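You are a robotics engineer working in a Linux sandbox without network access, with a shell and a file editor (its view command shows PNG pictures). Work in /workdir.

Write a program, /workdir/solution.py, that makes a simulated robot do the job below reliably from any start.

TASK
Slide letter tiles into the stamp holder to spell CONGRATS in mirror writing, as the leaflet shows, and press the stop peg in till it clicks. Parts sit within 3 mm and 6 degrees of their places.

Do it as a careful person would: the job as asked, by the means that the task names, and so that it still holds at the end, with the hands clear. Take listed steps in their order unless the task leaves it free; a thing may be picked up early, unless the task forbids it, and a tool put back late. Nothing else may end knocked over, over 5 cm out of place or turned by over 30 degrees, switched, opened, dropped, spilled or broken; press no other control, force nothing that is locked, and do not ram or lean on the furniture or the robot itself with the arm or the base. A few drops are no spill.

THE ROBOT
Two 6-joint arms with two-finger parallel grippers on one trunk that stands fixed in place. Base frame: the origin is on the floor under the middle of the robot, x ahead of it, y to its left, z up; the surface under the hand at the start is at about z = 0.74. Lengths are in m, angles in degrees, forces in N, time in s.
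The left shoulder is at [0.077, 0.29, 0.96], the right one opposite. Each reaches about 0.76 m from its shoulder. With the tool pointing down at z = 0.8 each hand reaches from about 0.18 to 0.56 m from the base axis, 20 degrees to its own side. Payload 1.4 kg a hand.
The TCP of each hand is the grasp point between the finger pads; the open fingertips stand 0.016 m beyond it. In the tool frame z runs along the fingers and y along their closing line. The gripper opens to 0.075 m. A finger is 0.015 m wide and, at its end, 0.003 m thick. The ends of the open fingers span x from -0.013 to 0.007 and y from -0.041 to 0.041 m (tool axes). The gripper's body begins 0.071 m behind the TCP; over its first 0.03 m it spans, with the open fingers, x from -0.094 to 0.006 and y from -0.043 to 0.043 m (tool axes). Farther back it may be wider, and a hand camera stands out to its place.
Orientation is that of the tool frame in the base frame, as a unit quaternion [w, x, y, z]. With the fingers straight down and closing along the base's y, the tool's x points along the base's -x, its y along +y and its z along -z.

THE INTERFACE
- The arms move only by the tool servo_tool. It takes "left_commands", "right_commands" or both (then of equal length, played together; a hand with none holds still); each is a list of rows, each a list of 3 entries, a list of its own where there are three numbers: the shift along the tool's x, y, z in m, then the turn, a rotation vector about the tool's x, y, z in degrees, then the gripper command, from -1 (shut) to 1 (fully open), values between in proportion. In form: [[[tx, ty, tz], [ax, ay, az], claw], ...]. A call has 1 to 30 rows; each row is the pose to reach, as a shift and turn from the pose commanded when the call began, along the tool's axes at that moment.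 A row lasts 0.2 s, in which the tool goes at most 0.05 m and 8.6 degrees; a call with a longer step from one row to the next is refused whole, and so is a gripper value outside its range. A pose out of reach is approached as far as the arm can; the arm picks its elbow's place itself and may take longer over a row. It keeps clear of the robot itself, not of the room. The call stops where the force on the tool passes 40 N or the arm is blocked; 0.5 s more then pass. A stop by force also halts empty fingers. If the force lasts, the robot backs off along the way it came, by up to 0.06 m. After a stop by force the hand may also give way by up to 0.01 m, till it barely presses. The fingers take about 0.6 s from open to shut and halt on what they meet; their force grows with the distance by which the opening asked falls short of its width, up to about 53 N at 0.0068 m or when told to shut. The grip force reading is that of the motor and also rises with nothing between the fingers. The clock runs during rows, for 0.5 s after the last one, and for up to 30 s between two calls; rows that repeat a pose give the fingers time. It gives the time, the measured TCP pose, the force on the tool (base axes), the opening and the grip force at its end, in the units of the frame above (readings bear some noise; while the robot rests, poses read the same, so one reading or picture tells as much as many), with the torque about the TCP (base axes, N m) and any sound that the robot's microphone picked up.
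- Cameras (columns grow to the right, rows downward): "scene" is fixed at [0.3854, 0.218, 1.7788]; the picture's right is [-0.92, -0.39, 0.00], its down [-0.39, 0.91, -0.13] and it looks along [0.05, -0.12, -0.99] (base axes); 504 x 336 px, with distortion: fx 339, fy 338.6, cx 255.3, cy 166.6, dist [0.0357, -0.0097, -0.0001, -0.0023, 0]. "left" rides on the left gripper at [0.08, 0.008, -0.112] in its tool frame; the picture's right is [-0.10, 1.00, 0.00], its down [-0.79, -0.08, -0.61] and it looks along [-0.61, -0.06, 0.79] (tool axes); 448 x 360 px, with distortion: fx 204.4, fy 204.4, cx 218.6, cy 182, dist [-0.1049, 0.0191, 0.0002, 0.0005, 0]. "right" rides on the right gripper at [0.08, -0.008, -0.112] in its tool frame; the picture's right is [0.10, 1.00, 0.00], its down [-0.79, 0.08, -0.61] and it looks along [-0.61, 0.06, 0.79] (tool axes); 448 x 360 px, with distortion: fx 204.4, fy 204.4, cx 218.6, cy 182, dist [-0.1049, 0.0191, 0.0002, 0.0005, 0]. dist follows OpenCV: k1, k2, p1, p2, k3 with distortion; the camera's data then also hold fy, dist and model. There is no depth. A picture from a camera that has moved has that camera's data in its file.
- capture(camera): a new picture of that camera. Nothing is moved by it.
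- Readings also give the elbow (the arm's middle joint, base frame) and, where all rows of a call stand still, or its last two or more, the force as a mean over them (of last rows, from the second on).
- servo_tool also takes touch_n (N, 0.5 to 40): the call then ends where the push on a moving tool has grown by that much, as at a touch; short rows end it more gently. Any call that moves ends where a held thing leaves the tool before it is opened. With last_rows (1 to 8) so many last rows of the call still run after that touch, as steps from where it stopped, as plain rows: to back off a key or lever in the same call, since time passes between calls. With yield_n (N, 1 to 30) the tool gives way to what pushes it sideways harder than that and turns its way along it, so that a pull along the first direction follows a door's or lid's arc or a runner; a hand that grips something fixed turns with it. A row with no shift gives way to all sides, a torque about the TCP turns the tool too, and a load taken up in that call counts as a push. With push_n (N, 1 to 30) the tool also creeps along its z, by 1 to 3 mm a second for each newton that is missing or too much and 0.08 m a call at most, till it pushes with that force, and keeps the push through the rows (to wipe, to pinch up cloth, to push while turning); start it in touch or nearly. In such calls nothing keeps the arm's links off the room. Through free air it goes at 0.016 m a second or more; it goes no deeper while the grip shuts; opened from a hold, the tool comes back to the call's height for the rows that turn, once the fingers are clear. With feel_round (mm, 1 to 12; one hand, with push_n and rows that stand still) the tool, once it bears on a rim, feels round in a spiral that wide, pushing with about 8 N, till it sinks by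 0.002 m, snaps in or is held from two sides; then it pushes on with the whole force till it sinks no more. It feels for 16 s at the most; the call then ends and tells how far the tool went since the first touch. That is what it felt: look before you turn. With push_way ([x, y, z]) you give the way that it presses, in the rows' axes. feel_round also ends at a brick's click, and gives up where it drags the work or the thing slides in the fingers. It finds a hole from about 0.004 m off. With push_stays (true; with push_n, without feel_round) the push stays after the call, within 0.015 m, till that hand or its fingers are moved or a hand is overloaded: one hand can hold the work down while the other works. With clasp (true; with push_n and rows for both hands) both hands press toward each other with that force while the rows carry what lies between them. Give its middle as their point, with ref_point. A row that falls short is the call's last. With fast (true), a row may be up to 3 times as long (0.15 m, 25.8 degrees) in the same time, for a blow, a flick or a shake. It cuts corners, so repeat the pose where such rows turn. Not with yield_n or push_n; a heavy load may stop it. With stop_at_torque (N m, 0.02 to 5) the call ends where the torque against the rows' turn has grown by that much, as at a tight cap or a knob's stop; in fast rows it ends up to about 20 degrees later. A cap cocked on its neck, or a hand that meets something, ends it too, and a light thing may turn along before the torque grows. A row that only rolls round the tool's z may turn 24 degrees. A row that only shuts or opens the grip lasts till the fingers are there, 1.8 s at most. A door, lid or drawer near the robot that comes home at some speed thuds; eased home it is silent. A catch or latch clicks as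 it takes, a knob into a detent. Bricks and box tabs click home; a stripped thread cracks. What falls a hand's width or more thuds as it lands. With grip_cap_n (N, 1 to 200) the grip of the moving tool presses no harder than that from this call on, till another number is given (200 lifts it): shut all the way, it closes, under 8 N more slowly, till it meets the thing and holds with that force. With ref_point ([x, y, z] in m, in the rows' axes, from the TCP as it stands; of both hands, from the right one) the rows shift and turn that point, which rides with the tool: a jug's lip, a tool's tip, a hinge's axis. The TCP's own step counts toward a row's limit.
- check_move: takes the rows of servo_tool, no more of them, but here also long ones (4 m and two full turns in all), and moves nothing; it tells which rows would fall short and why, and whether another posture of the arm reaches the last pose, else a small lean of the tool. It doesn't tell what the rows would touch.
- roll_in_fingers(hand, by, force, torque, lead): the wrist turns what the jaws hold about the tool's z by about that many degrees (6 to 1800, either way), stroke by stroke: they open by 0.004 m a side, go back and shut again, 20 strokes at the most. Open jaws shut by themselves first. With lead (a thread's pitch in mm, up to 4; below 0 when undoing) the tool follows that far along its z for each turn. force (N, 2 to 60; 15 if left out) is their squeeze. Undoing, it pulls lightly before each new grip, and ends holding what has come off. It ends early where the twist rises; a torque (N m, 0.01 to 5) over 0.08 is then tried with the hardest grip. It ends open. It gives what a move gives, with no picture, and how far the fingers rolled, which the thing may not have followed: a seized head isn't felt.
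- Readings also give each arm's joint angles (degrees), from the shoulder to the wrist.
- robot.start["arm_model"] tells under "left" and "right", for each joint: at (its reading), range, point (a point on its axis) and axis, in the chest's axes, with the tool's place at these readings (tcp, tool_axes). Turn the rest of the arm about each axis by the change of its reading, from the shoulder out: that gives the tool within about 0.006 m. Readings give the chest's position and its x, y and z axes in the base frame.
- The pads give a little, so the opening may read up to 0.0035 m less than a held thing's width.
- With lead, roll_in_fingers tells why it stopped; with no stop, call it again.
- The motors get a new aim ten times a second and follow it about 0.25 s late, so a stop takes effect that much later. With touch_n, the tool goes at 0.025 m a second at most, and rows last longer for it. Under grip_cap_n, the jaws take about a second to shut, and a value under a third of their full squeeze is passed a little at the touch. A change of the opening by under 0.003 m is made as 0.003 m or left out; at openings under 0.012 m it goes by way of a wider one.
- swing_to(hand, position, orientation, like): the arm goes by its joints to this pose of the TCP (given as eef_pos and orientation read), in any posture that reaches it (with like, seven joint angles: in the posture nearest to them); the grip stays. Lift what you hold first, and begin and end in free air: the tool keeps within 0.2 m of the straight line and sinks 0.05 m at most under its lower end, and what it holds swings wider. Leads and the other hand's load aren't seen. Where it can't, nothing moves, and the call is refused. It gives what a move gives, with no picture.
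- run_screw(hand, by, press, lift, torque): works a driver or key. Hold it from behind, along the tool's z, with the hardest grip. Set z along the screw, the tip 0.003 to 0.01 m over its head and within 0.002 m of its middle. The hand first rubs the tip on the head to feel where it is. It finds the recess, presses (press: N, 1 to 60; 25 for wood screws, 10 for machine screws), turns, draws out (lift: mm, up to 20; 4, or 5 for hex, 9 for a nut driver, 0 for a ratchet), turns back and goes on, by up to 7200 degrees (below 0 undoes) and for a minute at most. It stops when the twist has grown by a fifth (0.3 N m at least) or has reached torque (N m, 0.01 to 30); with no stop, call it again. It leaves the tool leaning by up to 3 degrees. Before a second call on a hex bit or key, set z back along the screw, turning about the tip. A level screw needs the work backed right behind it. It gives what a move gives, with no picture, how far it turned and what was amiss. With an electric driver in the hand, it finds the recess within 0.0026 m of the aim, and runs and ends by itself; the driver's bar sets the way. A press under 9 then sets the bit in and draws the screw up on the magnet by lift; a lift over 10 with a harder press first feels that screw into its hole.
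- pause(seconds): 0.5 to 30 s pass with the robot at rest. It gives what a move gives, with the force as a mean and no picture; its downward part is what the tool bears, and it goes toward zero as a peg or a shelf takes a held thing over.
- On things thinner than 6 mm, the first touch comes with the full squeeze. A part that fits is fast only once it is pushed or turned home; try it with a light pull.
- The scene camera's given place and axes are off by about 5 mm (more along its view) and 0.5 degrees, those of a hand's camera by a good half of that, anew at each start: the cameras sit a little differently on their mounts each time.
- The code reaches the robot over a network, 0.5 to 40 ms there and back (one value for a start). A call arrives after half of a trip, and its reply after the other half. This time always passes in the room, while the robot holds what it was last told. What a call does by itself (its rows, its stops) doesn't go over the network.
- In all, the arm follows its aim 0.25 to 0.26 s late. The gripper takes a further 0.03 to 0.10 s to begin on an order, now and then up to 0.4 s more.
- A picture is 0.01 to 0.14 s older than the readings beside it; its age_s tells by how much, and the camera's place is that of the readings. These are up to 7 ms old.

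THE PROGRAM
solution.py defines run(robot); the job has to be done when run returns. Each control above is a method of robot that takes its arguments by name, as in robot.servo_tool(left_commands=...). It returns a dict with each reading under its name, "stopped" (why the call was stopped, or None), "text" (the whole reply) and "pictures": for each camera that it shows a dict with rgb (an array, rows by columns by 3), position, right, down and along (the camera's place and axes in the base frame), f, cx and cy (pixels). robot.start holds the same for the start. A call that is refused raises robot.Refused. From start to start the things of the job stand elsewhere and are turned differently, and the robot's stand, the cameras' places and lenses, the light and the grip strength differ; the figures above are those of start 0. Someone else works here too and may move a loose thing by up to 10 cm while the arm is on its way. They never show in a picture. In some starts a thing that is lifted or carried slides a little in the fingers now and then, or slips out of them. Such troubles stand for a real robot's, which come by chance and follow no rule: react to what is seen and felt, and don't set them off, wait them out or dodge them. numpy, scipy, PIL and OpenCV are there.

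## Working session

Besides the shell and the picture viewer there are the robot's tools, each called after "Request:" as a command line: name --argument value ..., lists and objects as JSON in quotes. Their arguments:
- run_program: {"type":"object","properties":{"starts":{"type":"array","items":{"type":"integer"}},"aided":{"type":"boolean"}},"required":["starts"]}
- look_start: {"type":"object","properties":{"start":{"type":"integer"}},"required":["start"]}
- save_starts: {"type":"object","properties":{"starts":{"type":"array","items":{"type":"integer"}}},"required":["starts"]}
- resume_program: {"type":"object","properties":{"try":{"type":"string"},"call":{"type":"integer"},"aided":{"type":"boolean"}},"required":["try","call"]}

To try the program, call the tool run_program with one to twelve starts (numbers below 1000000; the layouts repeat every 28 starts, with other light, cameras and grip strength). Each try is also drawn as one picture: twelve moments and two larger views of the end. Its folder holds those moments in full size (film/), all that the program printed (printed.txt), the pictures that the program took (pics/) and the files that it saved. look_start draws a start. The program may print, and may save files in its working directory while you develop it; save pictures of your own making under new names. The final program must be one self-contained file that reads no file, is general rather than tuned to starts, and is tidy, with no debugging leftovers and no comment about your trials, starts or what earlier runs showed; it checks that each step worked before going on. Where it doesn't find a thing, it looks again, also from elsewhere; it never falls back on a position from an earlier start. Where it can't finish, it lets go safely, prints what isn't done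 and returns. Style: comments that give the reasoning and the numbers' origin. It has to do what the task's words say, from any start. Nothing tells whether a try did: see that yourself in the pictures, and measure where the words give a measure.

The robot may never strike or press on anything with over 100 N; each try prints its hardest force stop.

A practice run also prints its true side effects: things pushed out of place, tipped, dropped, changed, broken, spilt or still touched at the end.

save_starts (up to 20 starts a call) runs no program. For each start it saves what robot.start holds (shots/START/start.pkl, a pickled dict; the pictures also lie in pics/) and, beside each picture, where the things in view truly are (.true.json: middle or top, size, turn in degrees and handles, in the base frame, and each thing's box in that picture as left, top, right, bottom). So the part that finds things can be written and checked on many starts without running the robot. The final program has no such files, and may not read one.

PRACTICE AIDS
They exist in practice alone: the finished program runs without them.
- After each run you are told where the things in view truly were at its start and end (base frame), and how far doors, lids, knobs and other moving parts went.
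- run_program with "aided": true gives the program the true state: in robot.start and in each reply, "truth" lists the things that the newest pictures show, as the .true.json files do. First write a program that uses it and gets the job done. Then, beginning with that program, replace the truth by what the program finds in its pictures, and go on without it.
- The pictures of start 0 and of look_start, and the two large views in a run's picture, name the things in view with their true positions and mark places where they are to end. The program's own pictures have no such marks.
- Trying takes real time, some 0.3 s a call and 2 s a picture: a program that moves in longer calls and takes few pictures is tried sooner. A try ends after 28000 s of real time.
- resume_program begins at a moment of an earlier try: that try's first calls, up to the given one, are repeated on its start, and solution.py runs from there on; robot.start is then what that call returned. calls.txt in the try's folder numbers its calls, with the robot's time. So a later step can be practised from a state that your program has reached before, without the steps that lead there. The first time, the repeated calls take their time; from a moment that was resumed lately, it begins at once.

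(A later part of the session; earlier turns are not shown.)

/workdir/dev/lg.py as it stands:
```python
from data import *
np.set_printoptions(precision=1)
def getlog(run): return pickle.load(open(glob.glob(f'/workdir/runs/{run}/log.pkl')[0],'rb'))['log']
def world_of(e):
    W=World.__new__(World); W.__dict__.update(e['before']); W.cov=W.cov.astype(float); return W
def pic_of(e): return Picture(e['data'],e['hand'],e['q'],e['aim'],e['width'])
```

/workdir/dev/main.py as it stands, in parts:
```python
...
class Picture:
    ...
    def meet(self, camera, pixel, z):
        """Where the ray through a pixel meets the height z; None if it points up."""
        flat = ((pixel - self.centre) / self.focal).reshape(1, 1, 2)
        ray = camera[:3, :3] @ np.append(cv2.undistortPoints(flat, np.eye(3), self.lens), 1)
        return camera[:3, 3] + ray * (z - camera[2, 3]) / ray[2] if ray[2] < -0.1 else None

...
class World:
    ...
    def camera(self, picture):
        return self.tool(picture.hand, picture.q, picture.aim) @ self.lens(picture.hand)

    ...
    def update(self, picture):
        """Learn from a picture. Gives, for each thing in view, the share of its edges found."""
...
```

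View /workdir/dev/m.png

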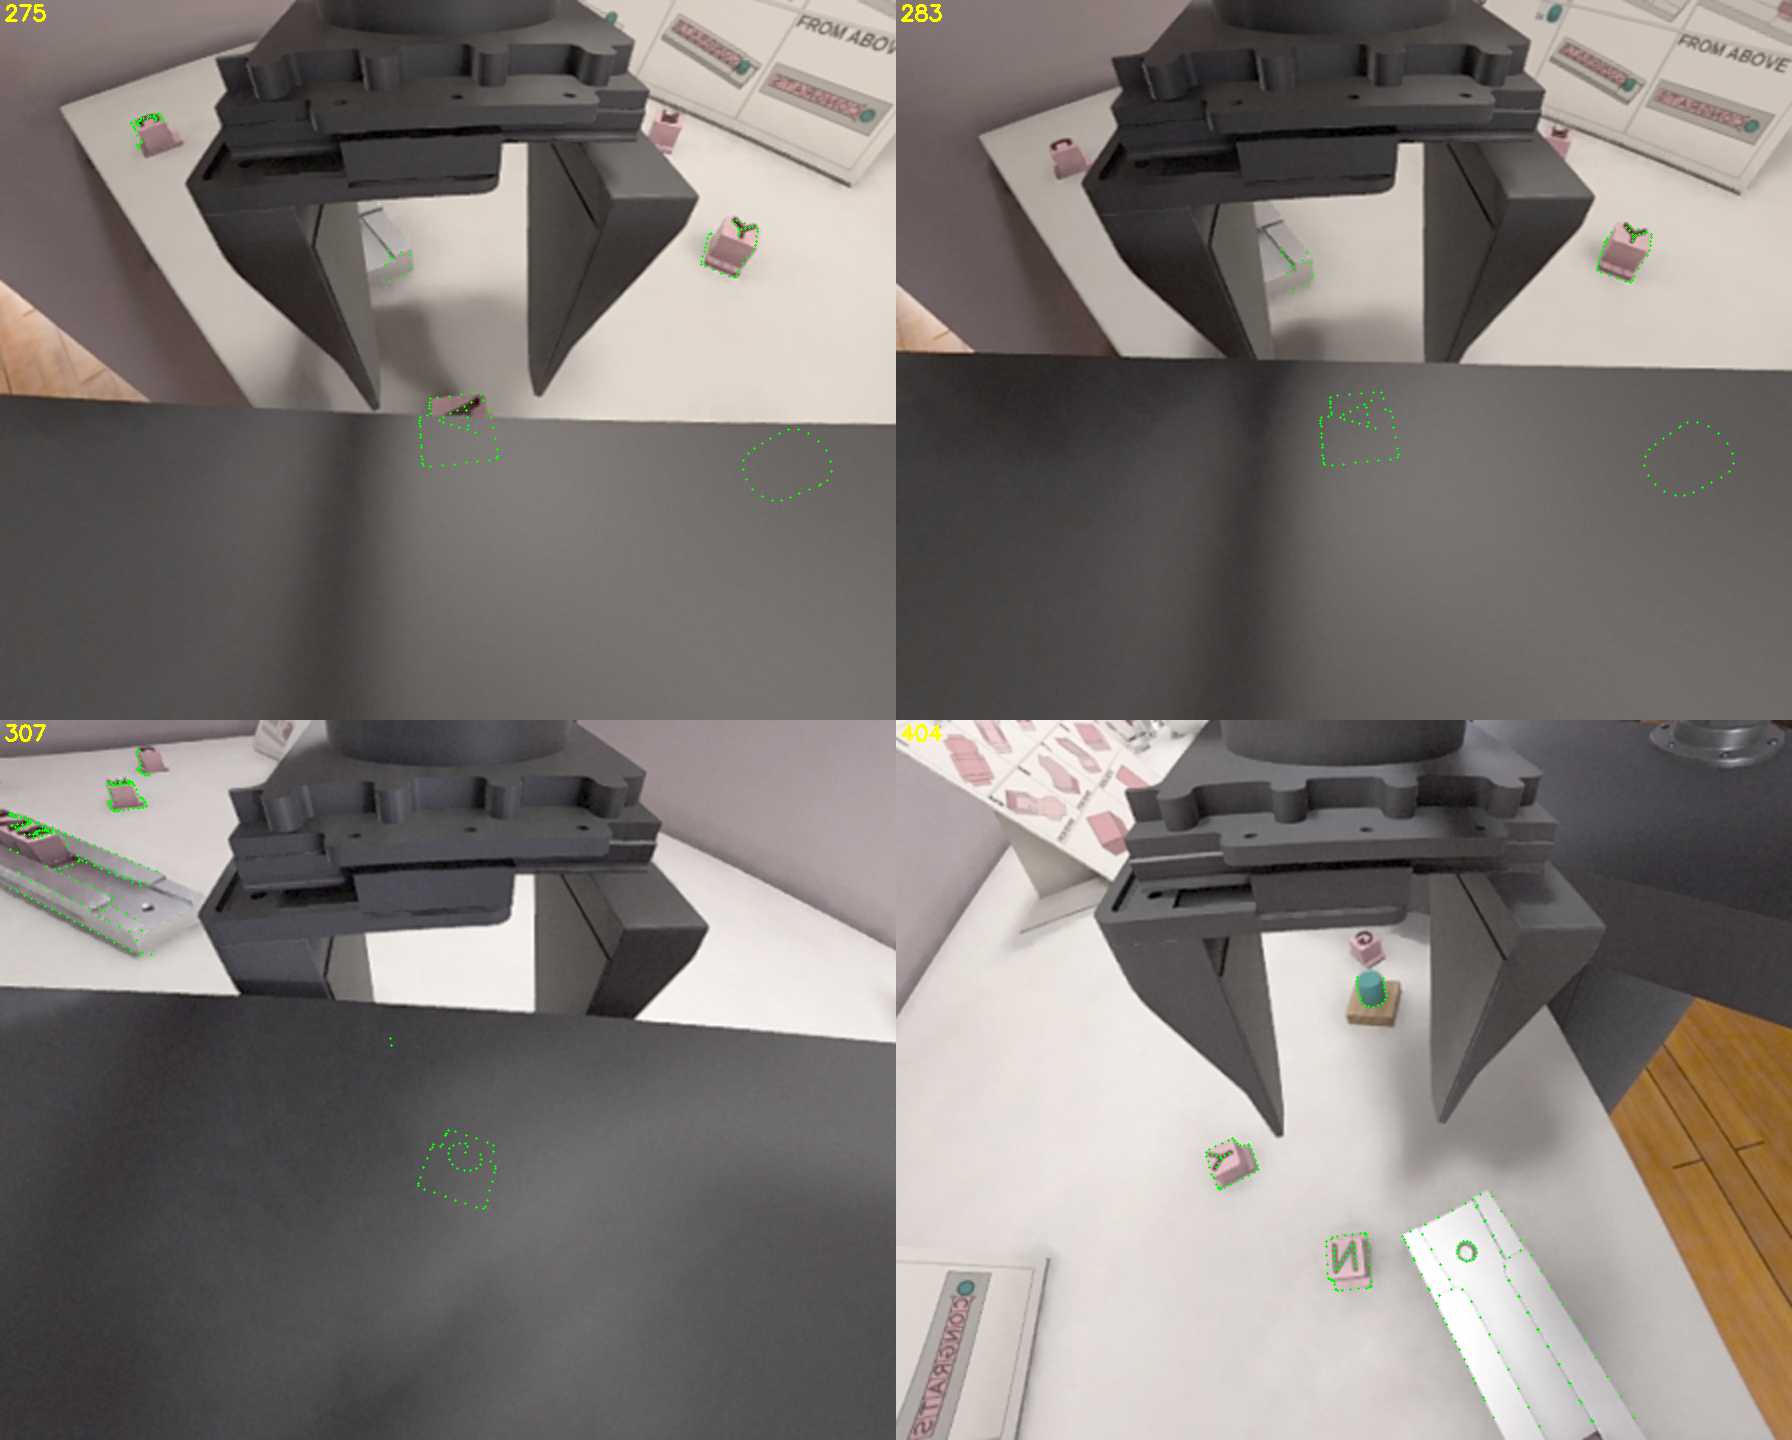

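```bash
cd /workdir/dev; cat > t32.py <<'EOF'
from lg import *
rays=[]
for run,n,pts in (('021_start12',275,[(0,396),(890,425)]),('021_start12',283,[(4,352),(890,370)]),('021_start18',307,[(2,268),(890,321)])):
    e={e['n']:e for e in getlog(run) if e['kind']=='snap'}[n]; W=world_of(e); P=pic_of(e); W.update(P); C=W.camera(P)
    print(run,n,'camera',C[:3,3])
    for u in pts:
        px=(np.array([895,719])-u)/2
        print('   ',[P.meet(C,px,z)[:2].round().tolist() for z in (50,80,100,120)])
EOF
python t32.py; grep -n "peg" /workdir/runs/021_start7/trace.txt | grep -v "call [0-9]* s" | head -16 | cut -c1-210; sed -n '/== slide/,$p' /workdir/runs/021_start7/trace.txt | head -42 | cut -c1-150
```

```text
021_start12 275 camera [149.5 -73.4 168.3]
    [[203.0, 90.0], [189.0, 49.0], [180.0, 21.0], [171.0, -7.0]]
    [[204.0, -227.0], [190.0, -188.0], [181.0, -162.0], [172.0, -136.0]]
021_start12 283 camera [138.4 -75.6 166.2]
    [[221.0, 111.0], [199.0, 63.0], [185.0, 31.0], [171.0, -1.0]]
    [[223.0, -239.0], [201.0, -197.0], [187.0, -169.0], [172.0, -141.0]]
021_start18 307 camera [  99.6 -166.2  176. ]
    [[240.0, -5.0], [207.0, -43.0], [185.0, -69.0], [162.0, -95.0]]
    [[241.0, -501.0], [207.0, -422.0], [185.0, -368.0], [162.0, -315.0]]
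248:== take ['peg'] at call 1018
249:1021 clasp l peg w54.4 share 1.00 h -1.00 est [ -85.3 -480.     6.     0.     0.    29. ] true [ -88.  -478.7] z6 yaw174 tilt0 F [-1.5  4.1 -0.9] strain [-0.   0.5 -1.   1.   0.5  0.6]
250:1025 clasp l peg w54.4 share 1.00 h -1.00 est [ -85.3 -480.     6.     0.     0.    29. ] true [ -88.  -478.7] z6 yaw174 tilt0 F [-1.1  4.3  0.9] strain [-0.3  1.4 -0.4 -1.4 -0.7 -0.7]
251:1029 clasp l peg w54.4 share 1.00 h -1.00 est [ -85.3 -479.9    6.     0.     0.    29. ] true [ -88.  -478.7] z6 yaw174 tilt0 F [-1.9  5.5  1.6] strain [-0.7  1.4 -1.1 -0.9 -1.2 -1. ]
252:1033 take l peg w20.4 share 1.00 h -1.00 inhand [17.5 -0.2 27.8] true [ -86.1 -479.9] z34 yaw174 tilt0 F [ 0.  -1.1 -2.5] strain [ 0.2 -2.2 -0.8  0.7  0.7  0.7]
253:== seat ['peg'] at call 1033
254:1038 seat l peg w20.4 share 0.94 h 0.91 est [88.1 -2.2 36.1 -0.2 -0.4 -0.3] true [87.4 -3. ] z35 yaw-126 tilt2 F [-0.5 -0.4  0.7] strain [-0.   1.4  0.6 -1.  -0.4 -0.4]
255:1041 seat l peg w20.4 share 0.91 h 0.90 est [88.4 -1.7 12.9 -0.1 -0.9 -0.2] true [87.4 -3. ] z12 yaw-125 tilt3 F [-7.1  2.2 -0.1] strain [ 0.2  1.9 -2.3  1.4 -0.9 -0.5]
256:1052 seat l peg w20.4 share 1.00 h 0.86 est [87.   0.  12.9 -0.4 -1.2  0.8] true [84.2  0.1] z12 yaw-123 tilt6 F [ 4.3 -3.   4.3] strain [ 0.2  0.4  2.1  0.7 -0.6 -0.6]
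257:1062 seat l peg w20.4 share 0.83 h 0.57 est [93.7 -0.  14.2 -0.2 -2.8  0.2] true [84.2  0.1] z12 yaw-124 tilt6 F [-18.7   7.2  -1.4] strain [ 0.1  2.1 -5.1  4.7 -0.7  0.9]
260:1068 recover l peg w20.4 share 0.92 h 0.70 est [94.4 -1.  15.7 -0.5 -4.4  0. ] true [84.7 -0.7] z14 yaw-124 tilt6 F [ 5.2 -2.2 -0.1] strain [ 0.  -1.9  1.4  0.2  0.1  0. ]
263:== seat ['peg'] at call 1137
265:1141 seat l peg w20.4 share 0.89 h 0.72 est [ -9.2  16.9 121.   -1.    2.7   9.1] true [-8.6 17. ] z118 yaw-115 tilt8 F [ 0.8  0.1 -0.4] strain [-0.1  0.1  0.1 -0.1  0.1  0. ]
267:1145 seat l peg w20.4 share 0.89 h 0.74 est [ -8.9  16.9 120.9  -0.9   2.4   9.1] true [-8.6 17. ] z118 yaw-115 tilt8 F [ 0.9  0.2 -0.4] strain [-0.1  0.   0.1 -0.1 -0.   0. ]
276:1163 seat l peg w20.4 share 0.94 h 0.70 est [ -7.7  16.5 120.2  -0.9   2.4   9. ] true [-7.3 16.6] z118 yaw-115 tilt8 F [ 0.4  0.2 -0.1] strain [-0.  -0.   0.1 -0.1  0.  -0.1]
285:1181 seat l peg w20.4 share 0.89 h 0.70 est [ -7.3  16.2 119.5  -0.9   2.3   9. ] true [-6.8 15.7] z117 yaw-115 tilt8 F [ 0.5 -0.3  0. ] strain [-0.1 -0.   0.1 -0.1 -0.1 -0.1]
== slide ['S'] at call 138
 142 slide l S w54.0 share 0.51 h 0.60 est [104.1  -1.1  14.    0.    0.    0.3] true [103.9  -1.8] z14 yaw0 tilt0 F [-6.9  3.6  0.1] strain [ 0.1  1.
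!! trouble S is not where it should be
== recover [] at call 142
 148 recover l  w54.0  F [-7.2  3.6  0.8] strain [-0.1  1.6 -1.   0.4  0.1  0. ]
== search ['S'] at call 148
 151 search l S w54.0  F [ 5.7 -2.1  0.2] strain [ 0.2 -1.   0.4  1.   0.9 -0.7]
 153 search l S w54.0 share 0.91 h 0.86 est [103.6  -0.6  14.    0.    0.    0.2] true [103.9  -1.8] z14 yaw0 tilt0 F [ 5.  -2.1  1.5] strain [ 0.3 -1
== slide ['S'] at call 153
 157 slide l S w54.0 share 0.84 h 0.83 est [103.8  -0.9  14.    0.    0.    1.1] true [103.9  -1.8] z14 yaw0 tilt0 F [-5.3  3.7  0.5] strain [-0.1  2.
 175 slide l S w53.6 share 0.00 h 0.89 est [-90.   0.  14.   0.   0.   0.] true [103.1  -2.3] z14 yaw0 tilt0 F [-3.4  1.2 -1.1] strain [-0.2  0.3 -0.7
 177 slide l S w53.6 share 1.00 h 0.88 est [103.2  -0.8  14.    0.    0.    0.3] true [103.1  -2.3] z14 yaw0 tilt0 F [-2.7  1.3 -0.9] strain [-0.2  0.
!! trouble S stopped short of its place
== recover [] at call 177
 182 recover l  w53.6  F [ 0.4 -0.6  0.1] strain [ 0.1 -0.1 -0.   0.1  0.  -0.1]
== take ['S'] at call 182
 185 clasp l S w53.6 share 0.95 h 0.91 est [103.   -1.2  14.    0.    0.    0.4] true [103.1  -2.3] z14 yaw0 tilt0 F [-2.2  0.4  0.5] strain [ 0.1  0.
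 190 clasp l S w53.6 share 0.77 h 0.78 est [103.   -1.3  14.    0.    0.    0.5] true [103.1  -2.3] z14 yaw0 tilt0 F [-7.2  2.8  1.5] strain [ 0.2  1.
 193 clasp l S w53.6 share 0.86 h 0.83 est [102.9  -1.3  14.    0.    0.    0.4] true [103.1  -2.3] z14 yaw0 tilt0 F [-3.3  0.9  0.7] strain [ 0.1  1.
 198 take l S w21.2 share 0.73 h 0.83 inhand [13.8 -0.  19.8] true [103.1  -2.3] z40 yaw-1 tilt1 F [-0.4 -0.4 -2.3] strain [-0.1 -2.1 -1.3  1.  -0.6 -
== seat ['S'] at call 198
 201 seat l S w21.2 share 0.76 h 0.84 est [105.8   0.1  48.9   0.3  -0.6   0.3] true [105.7  -0.9] z49 yaw-1 tilt1 F [-3.9  1.5 -0.6] strain [ 0.   0.
 204 seat l S w21.0 share 0.81 h 0.90 est [102.5  -0.6  23.1   0.2  -0.3   0.1] true [102.6  -1.5] z23 yaw-1 tilt1 F [ 0.5 -1.   1.7] strain [ 0.2  1.
 207 seat l S w21.0 share 0.84 h 0.84 est [104.3  -1.   14.2   0.2  -1.7  -0. ] true [104.4  -2.7] z14 yaw-1 tilt1 F [-7.6  3.7  2.1] strain [ 0.1  1.
 212 let_go l S w38.0 share 0.88 h 0.86 est [103.8  -0.9  14.    0.    0.   -0.5] true [103.9  -1.8] z14 yaw-1 tilt0 F [-1.5 -0.9 -2.6] strain [ 0.  -
== slide ['S'] at call 212
 216 slide l S w54.0 share 0.64 h 0.38 est [103.9  -0.9  14.    0.    0.    0. ] true [101.2  -1.1] z14 yaw6 tilt0 F [-7.7  3.9  0.8] strain [-0.1  1.
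!! trouble holder is not where it should be
== recover [] at call 216
 222 recover l  w54.0  F [ 5.2 -1.8 -1.6] strain [ 0.1 -1.5 -0.5 -0.3  0.1  0.1]
== survey [] at call 222
   wall 16.6 [69.5 71.9  0. ] 596.8668728720448 second 7.0 holder [68.  70.5 74.4] missing set()
== slide ['S'] at call 289
 296 slide l S w54.2 share 0.84 h 0.88 est [102.2  -0.6  14.    0.    0.    1.5] true [101.2  -1.1] z14 yaw6 tilt0 F [-5.4  3.4  1. ] strain [-0.3  1.
 315 slide l S w53.6 share 0.00 h 0.87 est [-90.  -0.  14.   0.   0.  -0.] true [96.3 -0.4] z14 yaw10 tilt0 F [-1.2 -0.2  0.2] strain [ 0.3  0.1 -0.1 
 317 slide l S w53.6 share 0.92 h 0.93 est [96.1 -0.  14.   0.   0.   1.1] true [96.3 -0.4] z14 yaw10 tilt0 F [0.1 0.  0. ] strain [ 0.3  0.1 -0.1  0.
!! trouble S stopped short of its place
== recover [] at call 317
 322 recover l  w53.6  F [ 0.6 -0.5  0.2] strain [-0.  -0.1  0.2 -0.3 -0.   0.1]
== take ['S'] at call 322
 325 clasp l S w53.6 share 0.68 h 0.97 est [96.4  0.3 14.   0.   0.   1.7] true [96.3 -0.4] z14 yaw10 tilt0 F [-4.   1.1  1. ] strain [ 0.1  0.8 -1.2 
 329 clasp l S w53.6 share 0.68 h 0.81 est [96.1  0.3 14.   0.   0.   2.7] true [96.3 -0.4] z14 yaw10 tilt0 F [-7.2  2.6  1.4] strain [ 0.4  1.7 -1.3 
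```

```bash
cd /workdir; ls runs/019_start7; grep -ril "side effect" runs/019_start7 | head; tail -3 runs/019_start7/trace.txt; cat dev/t21.py; cd dev; python t21.py 021_start7 157 175 | cut -c1-200
```

```text
calls.txt
film
film.png
log.pkl
pics
printed.txt
solution.py
trace.txt
 697 recover l peg w20.4 share 1.00 h 0.88 est [87.8 -1.4 45.6  0.3  2.8 -0.3] true [87.  -0.6] z43 yaw-124 tilt9 F [ 1.6 -0.2 -0.4] strain [-0.1 -0.3  0.2 -0.1 -0.1 -0.1]
end {'holder': [-74.0, -2.0, 0.0]}
cpu 52 calls 700
from lg import *
run,a,b=sys.argv[1],int(sys.argv[2]),int(sys.argv[3])
for e in getlog(run):
    if a<=e['n']<=b and e['kind']!='snap':
        h='left' if any('left' in k for k in e['kw']) or e['kw'].get('hand')=='left' else 'right'
        r=e['reply']; q=read_joints(h,r)
        print(e['n'],e['kind'][:5],h[0],r['time'],room(r[h+'_eef_pos']),'q',q,'F',np.array(r[h+'_contact_force']),'T',r[h+'_wrist_torque'],'w',r[h+'_grip_width'],r.get('heard',''),r['stopped'] or '')
158 servo l 219.2 [705.8  33.4  96.6] q [-27.   78.8  26.7  19.3 -16.1  12.6] F [-7.2  3.5  0.7] T [-0.08, -0.06, 0.02] w 0.0  
159 servo l 220.9 [703.2  35.9  62.3] q [-27.   82.7  25.5  18.4 -16.6  13.2] F [-5.9  3.5  1. ] T [-0.1, -0.06, 0.01] w 0.0  
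160 servo l 222.3 [702.   35.6  37.3] q [-27.1  86.5  23.1  17.6 -16.9  12.8] F [ 3.6 -1.  -0.4] T [0.03, 0.11, -0.09] w 0.0  
161 servo l 224.0 [686.1  47.6  55.4] q [-26.8  71.8  49.9   4.2 -16.5  13.4] F [ 8.2 -4.4 -2.6] T [0.01, 0.07, 0.05] w 0.0  
162 servo l 225.5 [666.7  55.7  55.8] q [-27.   65.2  63.6  -3.6 -16.9  13.1] F [ 6.1 -3.1 -1.2] T [0.07, -0.02, -0.03] w 0.0  
163 servo l 227.1 [644.5  68.2  47.7] q [-26.8  60.7  73.9  -8.  -16.4  13.2] F [ 6.  -4.1 -1.7] T [0.01, 0.04, 0.07] w 0.0  
164 servo l 228.6 [621.9  80.7  47.9] q [-26.7  55.6  84.2 -13.  -16.4  13.3] F [ 5.4 -2.5 -2.1] T [0.01, 0.09, 0.02] w 0.0  
165 servo l 230.1 [600.1  94.   47.4] q [-26.4  51.2  93.8 -18.4 -16.   13.7] F [ 4.3 -3.9 -2.8] T [0.0, 0.04, 0.05] w 0.0  
166 servo l 231.7 [578.2 107.4  47.1] q [-26.2  47.2 102.  -22.4 -16.1  13.6] F [ 3.6 -2.2 -1.5] T [0.02, 0.04, 0.0] w 0.0  
167 servo l 233.2 [555.6 120.   46.3] q [-26.   43.5 110.  -26.9 -15.9  13.7] F [ 3.6 -3.  -1.8] T [0.03, 0.06, 0.08] w 0.0  
168 servo l 234.7 [533.2 133.9  46.1] q [-25.7  40.  117.7 -31.2 -15.7  14.1] F [ 2.9 -2.1 -1.2] T [0.01, 0.06, 0.1] w 0.0  
169 servo l 236.1 [514.  143.9  45.7] q [-25.5  37.3 123.5 -33.9 -15.4  14.1] F [ 3.1 -2.6 -2. ] T [-0.01, 0.07, 0.04] w 0.0  
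170 servo l 237.0 [513.8 144.6  45. ] q [-25.5  37.4 123.7 -34.4 -15.5  14.4] F [ 2.  -1.4 -0.2] T [-0.02, 0.07, -0.01] w 0.0  
171 servo l 238.2 [520.7 141.   50.5] q [-25.5  37.5 122.3 -33.9 -15.5  14.2] F [-4.   1.7  0.9] T [0.01, -0.05, -0.01] w 0.0  
172 servo l 239.7 [521.8 137.5  87.8] q [-25.8  31.  121.6 -27.4 -15.4  14.2] F [-0.8  0.  -2.7] T [-0.06, -0.05, 0.03] w 0.0  
173 servo l 243.7 [483.2 102.8  99.6] q [-31.8  35.5  93.2  33.2  -4.6  73.7] F [-3.9  2.8 -0.8] T [-0.05, -0.08, 0.07] w 0.0536  
174 pause r 244.7 [ 301.3 -343.1  385.6] q [-10.1 -15.2  85.2  79.4   0.2   0.4] F [-0.3  0.  -1.3] T [0.01, -0.05, -0.01] w 0.0  
```

View /workdir/runs/021_start7/film.png

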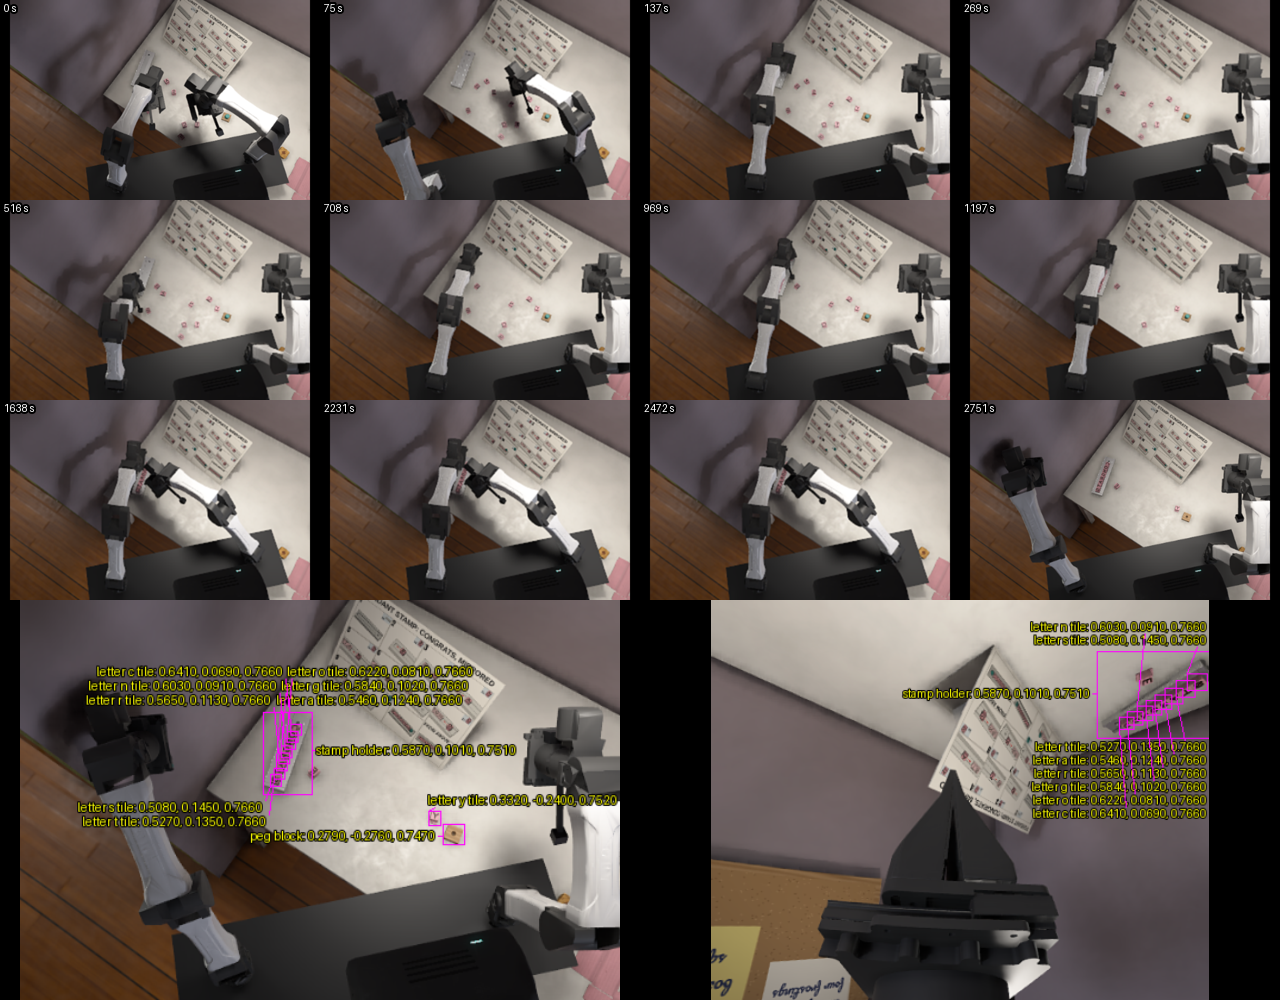

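```bash
cd /workdir/dev; grep -A9 "take \['N'\]" ../runs/021_start7/trace.txt | head -16 | cut -c1-200; python t21.py 021_start7 779 800 | cut -c1-170; grep -A14 "seat \['peg" ../runs/021_start1/trace.txt | cut -c1-200;  python t21.py 021_start1 556 572 | cut -c1-170
```

```text
== take ['N'] at call 760
 764 clasp l N w54.2 share 0.95 h -1.00 est [ -72.  -287.6    0.    -0.    -0.  -110.9] true [ -75.1 -287.4] z0 yaw-111 tilt0 F [ 4.8 -3.8 -1.3] strain [-0.1 -1.  -1.5  3.8  1.   0.6]
 776 clasp l N w54.2 share 0.63 h -1.00 est [ -71.9 -287.7    0.    -0.    -0.  -110.9] true [ -75.1 -287.4] z0 yaw-111 tilt0 F [ 5.5 -3.9  3.2] strain [ 0.   0.3  0.9 -1.  -1.1  0.4]
 787 clasp l N w54.2 share 0.78 h -1.00 est [ -71.9 -287.8    0.    -0.    -0.  -110.9] true [ -75.1 -287.4] z0 yaw-111 tilt0 F [ 5.2 -1.5  5.5] strain [-0.4  1.5  0.2 -0.5 -1.1 -0.6]
 792 clasp l N w54.2 share 0.65 h -1.00 est [ -71.9 -287.8    0.    -0.    -0.  -110.9] true [ -75.1 -287.4] z0 yaw-111 tilt0 F [ 5. -2.  3.] strain [-0.4 -0.3  1.  -0.7 -0.8  0.5]
!! trouble the fingers missed N
== recover [] at call 801
 807 recover l  w46.8  F [ 2.4 -3.8 -1. ] strain [-0.  -1.4  1.6 -0.1  0.1  0.1]
== search ['N'] at call 807
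 811 search l N w46.8 share 0.93 h -1.00 est [ -76.5 -285.7    0.     0.     0.    68.8] true [ -79.6 -285.4] z0 yaw-111 tilt0 F [ 4.  -4.  -0.1] strain [ 0.1 -1.1  0.4 -0.5 -0.6 -0.8]
--
== take ['N'] at call 813
 817 clasp l N w53.6 share 0.90 h -1.00 est [ -76.1 -285.8    0.     0.     0.    68.6] true [ -79.6 -285.4] z0 yaw-111 tilt0 F [ 3.8 -3.1 -0.1] strain [ 0.1 -0.1 -1.   0.7  0.4  0.2]
 820 clasp l N w53.6 share 0.80 h -1.00 est [ -76.  -285.8    0.     0.     0.    68.3] true [ -79.6 -285.4] z0 yaw-111 tilt0 F [-0.7  0.4  2.7] strain [ 0.5  2.1 -0.3 -0.   1.2  1.1]
 824 take l N w21.2 share 0.97 h -1.00 inhand [12.5 -0.2 19.4] true [ -79.6 -285.4] z27 yaw-112 tilt1 F [ 0.9 -0.4 -1.4] strain [-0.3 -1.5 -2.   1.7 -0.7  0. ]
== seat ['N'] at call 824
779 servo l 1036.0 [ 398.9 -132.4   51.4] q [-42.8  79.2  23.6  76.7  45.1 101.9] F [-5.5  3.4  1.4] T [-0.18, -0.15, -0.03] w 0.0542  
780 servo l 1037.1 [ 363.7 -105.6    5.3] q [-43.1  82.1  29.   79.8  45.5 102.1] F [ 6.2 -5.  -0.7] T [0.01, 0.05, 0.01] w 0.0542  
781 servo l 1038.2 [ 397.9 -138.6   60.7] q [-43.3  78.6  23.   76.7  45.1 102.1] F [-4.4  4.   0.8] T [-0.27, -0.19, 0.0] w 0.0542  
782 servo l 1039.4 [ 368.5 -112.4    7.9] q [-43.3  81.1  30.   77.1  45.4 100.8] F [ 5.4 -3.3  4.2] T [-0.07, -0.09, -0.05] w 0.054  
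783 servo l 1040.3 [ 387.4 -129.8   47.8] q [-43.4  78.7  25.4  77.7  45.  101.9] F [-5.5  3.9  0.6] T [-0.11, -0.02, 0.03] w 0.0542  
784 servo l 1041.3 [ 370.7 -115.    11.4] q [-43.4  80.6  30.2  76.5  45.3 100.8] F [ 4.8 -3.   3.2] T [-0.03, -0.07, -0.04] w 0.054  
785 pause r 1042.3 [ 300.7 -341.7  385.5] q [-10.  -15.2  85.2  79.6  -0.1   0.3] F [0.  0.9 0.3] T [0.02, -0.06, 0.01] w 0.0378  
786 pause r 1043.3 [ 300.7 -341.7  385.5] q [-10.  -15.2  85.2  79.6  -0.1   0.3] F [ 0.4 -0.1 -0.3] T [0.04, -0.03, 0.02] w 0.0378  
788 servo l 1044.4 [ 381.2 -123.9   29.1] q [-43.4  80.3  26.5  77.4  45.1 101.5] F [-4.4  5.   0.9] T [-0.07, 0.01, 0.03] w 0.0542  
789 pause r 1045.4 [ 300.7 -341.7  385.5] q [-10.  -15.2  85.2  79.6  -0.1   0.3] F [-0.3 -0.2 -0.4] T [0.02, -0.01, 0.02] w 0.0378  
790 pause r 1046.4 [ 300.7 -341.7  385.5] q [-10.  -15.2  85.2  79.6  -0.1   0.3] F [1.4 0.5 0.4] T [-0.01, -0.01, -0.01] w 0.0378  
791 pause r 1047.4 [ 300.7 -341.7  385.5] q [-10.  -15.2  85.2  79.6  -0.1   0.3] F [-0.3 -1.  -0.1] T [0.03, -0.02, -0.01] w 0.0378  
793 servo l 1048.5 [ 386.1 -129.5   40.4] q [-43.5  79.7  24.9  77.5  44.8 101.6] F [-4.6  4.3  0. ] T [-0.07, -0.06, 0.0] w 0.0542  
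794 servo l 1049.5 [ 377.3 -122.    19.8] q [-43.6  81.3  26.5  77.4  44.9 101.1] F [ 4.8 -3.6  3. ] T [-0.04, -0.08, 0.02] w 0.0542  
795 servo l 1050.4 [ 387.7 -131.2   48.3] q [-43.6  78.9  24.8  77.5  44.9 100.6] F [-5.5  5.1  0.5] T [-0.13, -0.09, -0.05] w 0.0542  
796 servo l 1051.3 [ 369.6 -115.5   10.4] q [-43.6  80.9  29.8  76.7  45.1 100.5] F [ 5.8 -2.8  3.1] T [-0.07, -0.03, -0.02] w 0.054  
797 servo l 1052.3 [ 392.7 -132.6   47.3] q [-43.2  79.4  24.1  77.   45.  101.6] F [-5.2  4.2  1.7] T [-0.13, -0.13, 0.04] w 0.0542  
798 servo l 1053.2 [ 378.6 -120.1   17.3] q [-43.2  81.4  27.   76.8  45.4 100.3] F [ 4.7 -2.2  3.4] T [-0.06, -0.05, 0.0] w 0.0542  
799 servo l 1054.1 [ 383.7 -124.1   33.2] q [-43.2  79.9  26.5  77.3  45.1 101. ] F [-2.5  1.1 -0.2] T [-0.03, 0.04, 0.02] w 0.0542  
800 servo l 1055.1 [ 378.9 -119.3   20.6] q [-43.1  80.1  28.9  76.3  45.3 101.5] F [ 5.8 -3.2  4. ] T [0.02, -0.03, 0.08] w 0.0542  
== seat ['peg'] at call 531
 534 seat r peg w20.9 share 0.88 h 0.78 est [ 91.6  -1.7  39.6  -2.1   0.7 178.9] true [91.3 -1.8] z40 yaw-50 tilt0 F [0.7 0.3 0.6] strain [ 0.1  1.   0.8 -0.8  0.5 -0.7]
 537 seat r peg w20.9 share 0.92 h 0.78 est [ 91.6  -0.4  18.4  -1.3   0.5 179.9] true [91.3 -0.3] z19 yaw-49 tilt2 F [0.1 0.6 1.8] strain [ 0.2  1.1  0.8 -0.9  0.9 -0.8]
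 540 seat r peg w20.9 share 0.88 h 0.85 est [ 87.8  -0.1  16.4  -1.6   0.3 179.4] true [87.  -0.5] z16 yaw-49 tilt3 F [0.9 0.  1.2] strain [ 0.2  1.1  0.6 -0.6  0.9  1. ]
 543 seat r peg w20.9 share 0.96 h 0.88 est [ 88.6  -0.1  11.8  -2.2   0.3 179.5] true [87.7  0.2] z12 yaw-49 tilt3 F [1.7 1.1 4.4] strain [ 0.1  0.3  1.3 -1.8  0.2 -1. ]
 550 seat r peg w20.9 share 0.92 h 0.94 est [ 88.6  -0.1   9.6  -2.7   0.4 179.8] true [87.7  0.2] z9 yaw-49 tilt3 F [-0.6  0.5  1.6] strain [ 0.1  0.1  0.1 -0.4 -0.2 -0. ]
 554 let_go r peg w37.9 share 1.00 h 0.82 est [ 87.1  -0.    7.2   0.    0.  180. ] true [87.7  0.2] z9 yaw-49 tilt3 F [-0.2 -0.6 -2.2] strain [ 0.2 -1.3 -1.2  1.   0.2 -0. ]
== lock ['peg'] at call 554
 557 alight r peg w53.9 share 1.00 h 0.79 est [ 87.4   0.    7.8   0.    0.  180. ] true [87.7  0.2] z9 yaw-49 tilt3 F [ 1.4  0.9 -1.9] strain [-0.1 -0.7  0.2 -0.5 -0.3  0.8]
 561 alight r peg w0.0 share 0.95 h 0.85 est [ 87.5   0.1   8.2   0.    0.  180. ] true [87.7  0.2] z9 yaw-49 tilt3 F [0.2 0.4 1.9] strain [-0.3  1.   0.6 -0.6 -0.9  0.8]
  call 569 servo_tool ['heard: snap']
 574 lock r peg w54.2 share 1.00 h 0.80 est [ 87.4   0.    4.8   0.    0.  180. ] true [87.7  0.2] z6 yaw-49 tilt0 F [ 0.   0.2 -2. ] strain [-0.2 -1.1 -1.2  0.8 -0.4 -0. ]
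end {}
cpu 43 calls 576
556 pause r 762.5 [ 312.7 -137.5   87.3] q [ 24.2  19.5 118.7  42.1  -1.4  66.2] F [ 1.4  0.9 -1.9] T [-0.07, 0.04, 0.06] w 0.0539  
558 servo r 764.1 [ 312.8 -137.5   87.3] q [ 24.2  19.4 118.8  42.1  -1.4  66.4] F [ 0.8  1.2 -0.4] T [-0.06, 0.02, 0.01] w 0.0  
559 servo r 766.0 [ 313.7 -136.9   60.1] q [ 24.2  22.7 121.6  35.2  -1.6  67. ] F [-0.3  0.6  1. ] T [-0.05, 0.04, 0.04] w 0.0  
560 pause r 767.0 [ 313.6 -137.    60. ] q [ 24.1  22.7 121.7  35.2  -1.6  67. ] F [0.2 0.4 1.9] T [-0.05, 0.02, 0.04] w 0.0  
562 servo r 768.7 [ 312.8 -136.9   56.5] q [ 24.2  23.1 122.2  34.2  -1.6  66.9] F [ 0.6 -0.9  8.2] T [-0.07, -0.01, 0.0] w 0.0  
563 servo r 770.0 [ 312.7 -137.4   56.1] q [ 24.3  23.1 122.2  34.2  -1.3  67. ] F [ 0.7 -0.1  9.2] T [0.0, -0.03, -0.01] w 0.0  
564 servo r 771.4 [ 312.7 -137.8   55.8] q [ 24.2  23.2 122.2  34.2  -1.3  67. ] F [ 0.1 -0.2 13.3] T [-0.01, -0.04, -0.04] w 0.0  
565 servo r 772.7 [ 312.1 -138.    55.4] q [ 24.3  23.2 122.3  34.2  -1.2  67. ] F [ 0.8  0.5 14.3] T [0.02, -0.06, 0.0] w 0.0  
566 servo r 774.0 [ 310.1 -139.5   53.6] q [ 24.4  23.2 122.7  34.   -0.9  67. ] F [ 0.7  1.2 17.5] T [0.0, -0.01, 0.02] w 0.0  
567 servo r 775.4 [ 309.9 -140.1   52.5] q [ 24.3  23.4 122.7  34.   -0.8  67. ] F [ 0.8  1.2 18.9] T [0.0, -0.03, 0.02] w 0.0  
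568 servo r 776.8 [ 309.8 -140.    52.1] q [ 24.4  23.5 122.7  33.9  -0.8  67. ] F [-0.5  0.  23.1] T [-0.04, -0.01, 0.02] w 0.0  
569 servo r 778.1 [ 311.5 -138.5   50.2] q [ 24.4  23.9 122.8  33.1  -1.   67. ] F [ 0.   1.7 22.2] T [-0.02, 0.04, 0.04] w 0.0 snap 
570 servo r 779.9 [ 313.9 -136.7   52.6] q [ 24.2  23.6 122.5  33.   -1.5  67. ] F [-0.2 -0.3  3.9] T [-0.01, -0.06, 0.0] w 0.0  
571 servo r 781.4 [ 314.4 -136.7   88.8] q [ 24.1  18.4 119.7  40.8  -1.6  67. ] F [-0.1  0.2 -2.3] T [0.02, -0.02, -0.01] w 0.0  
572 servo r 782.7 [ 314.5 -136.7   89. ] q [ 24.1  18.3 119.8  40.8  -1.6  67. ] F [-0.2  0.8 -1.2] T [-0.01, -0.06, 0.02] w 0.0542  
```

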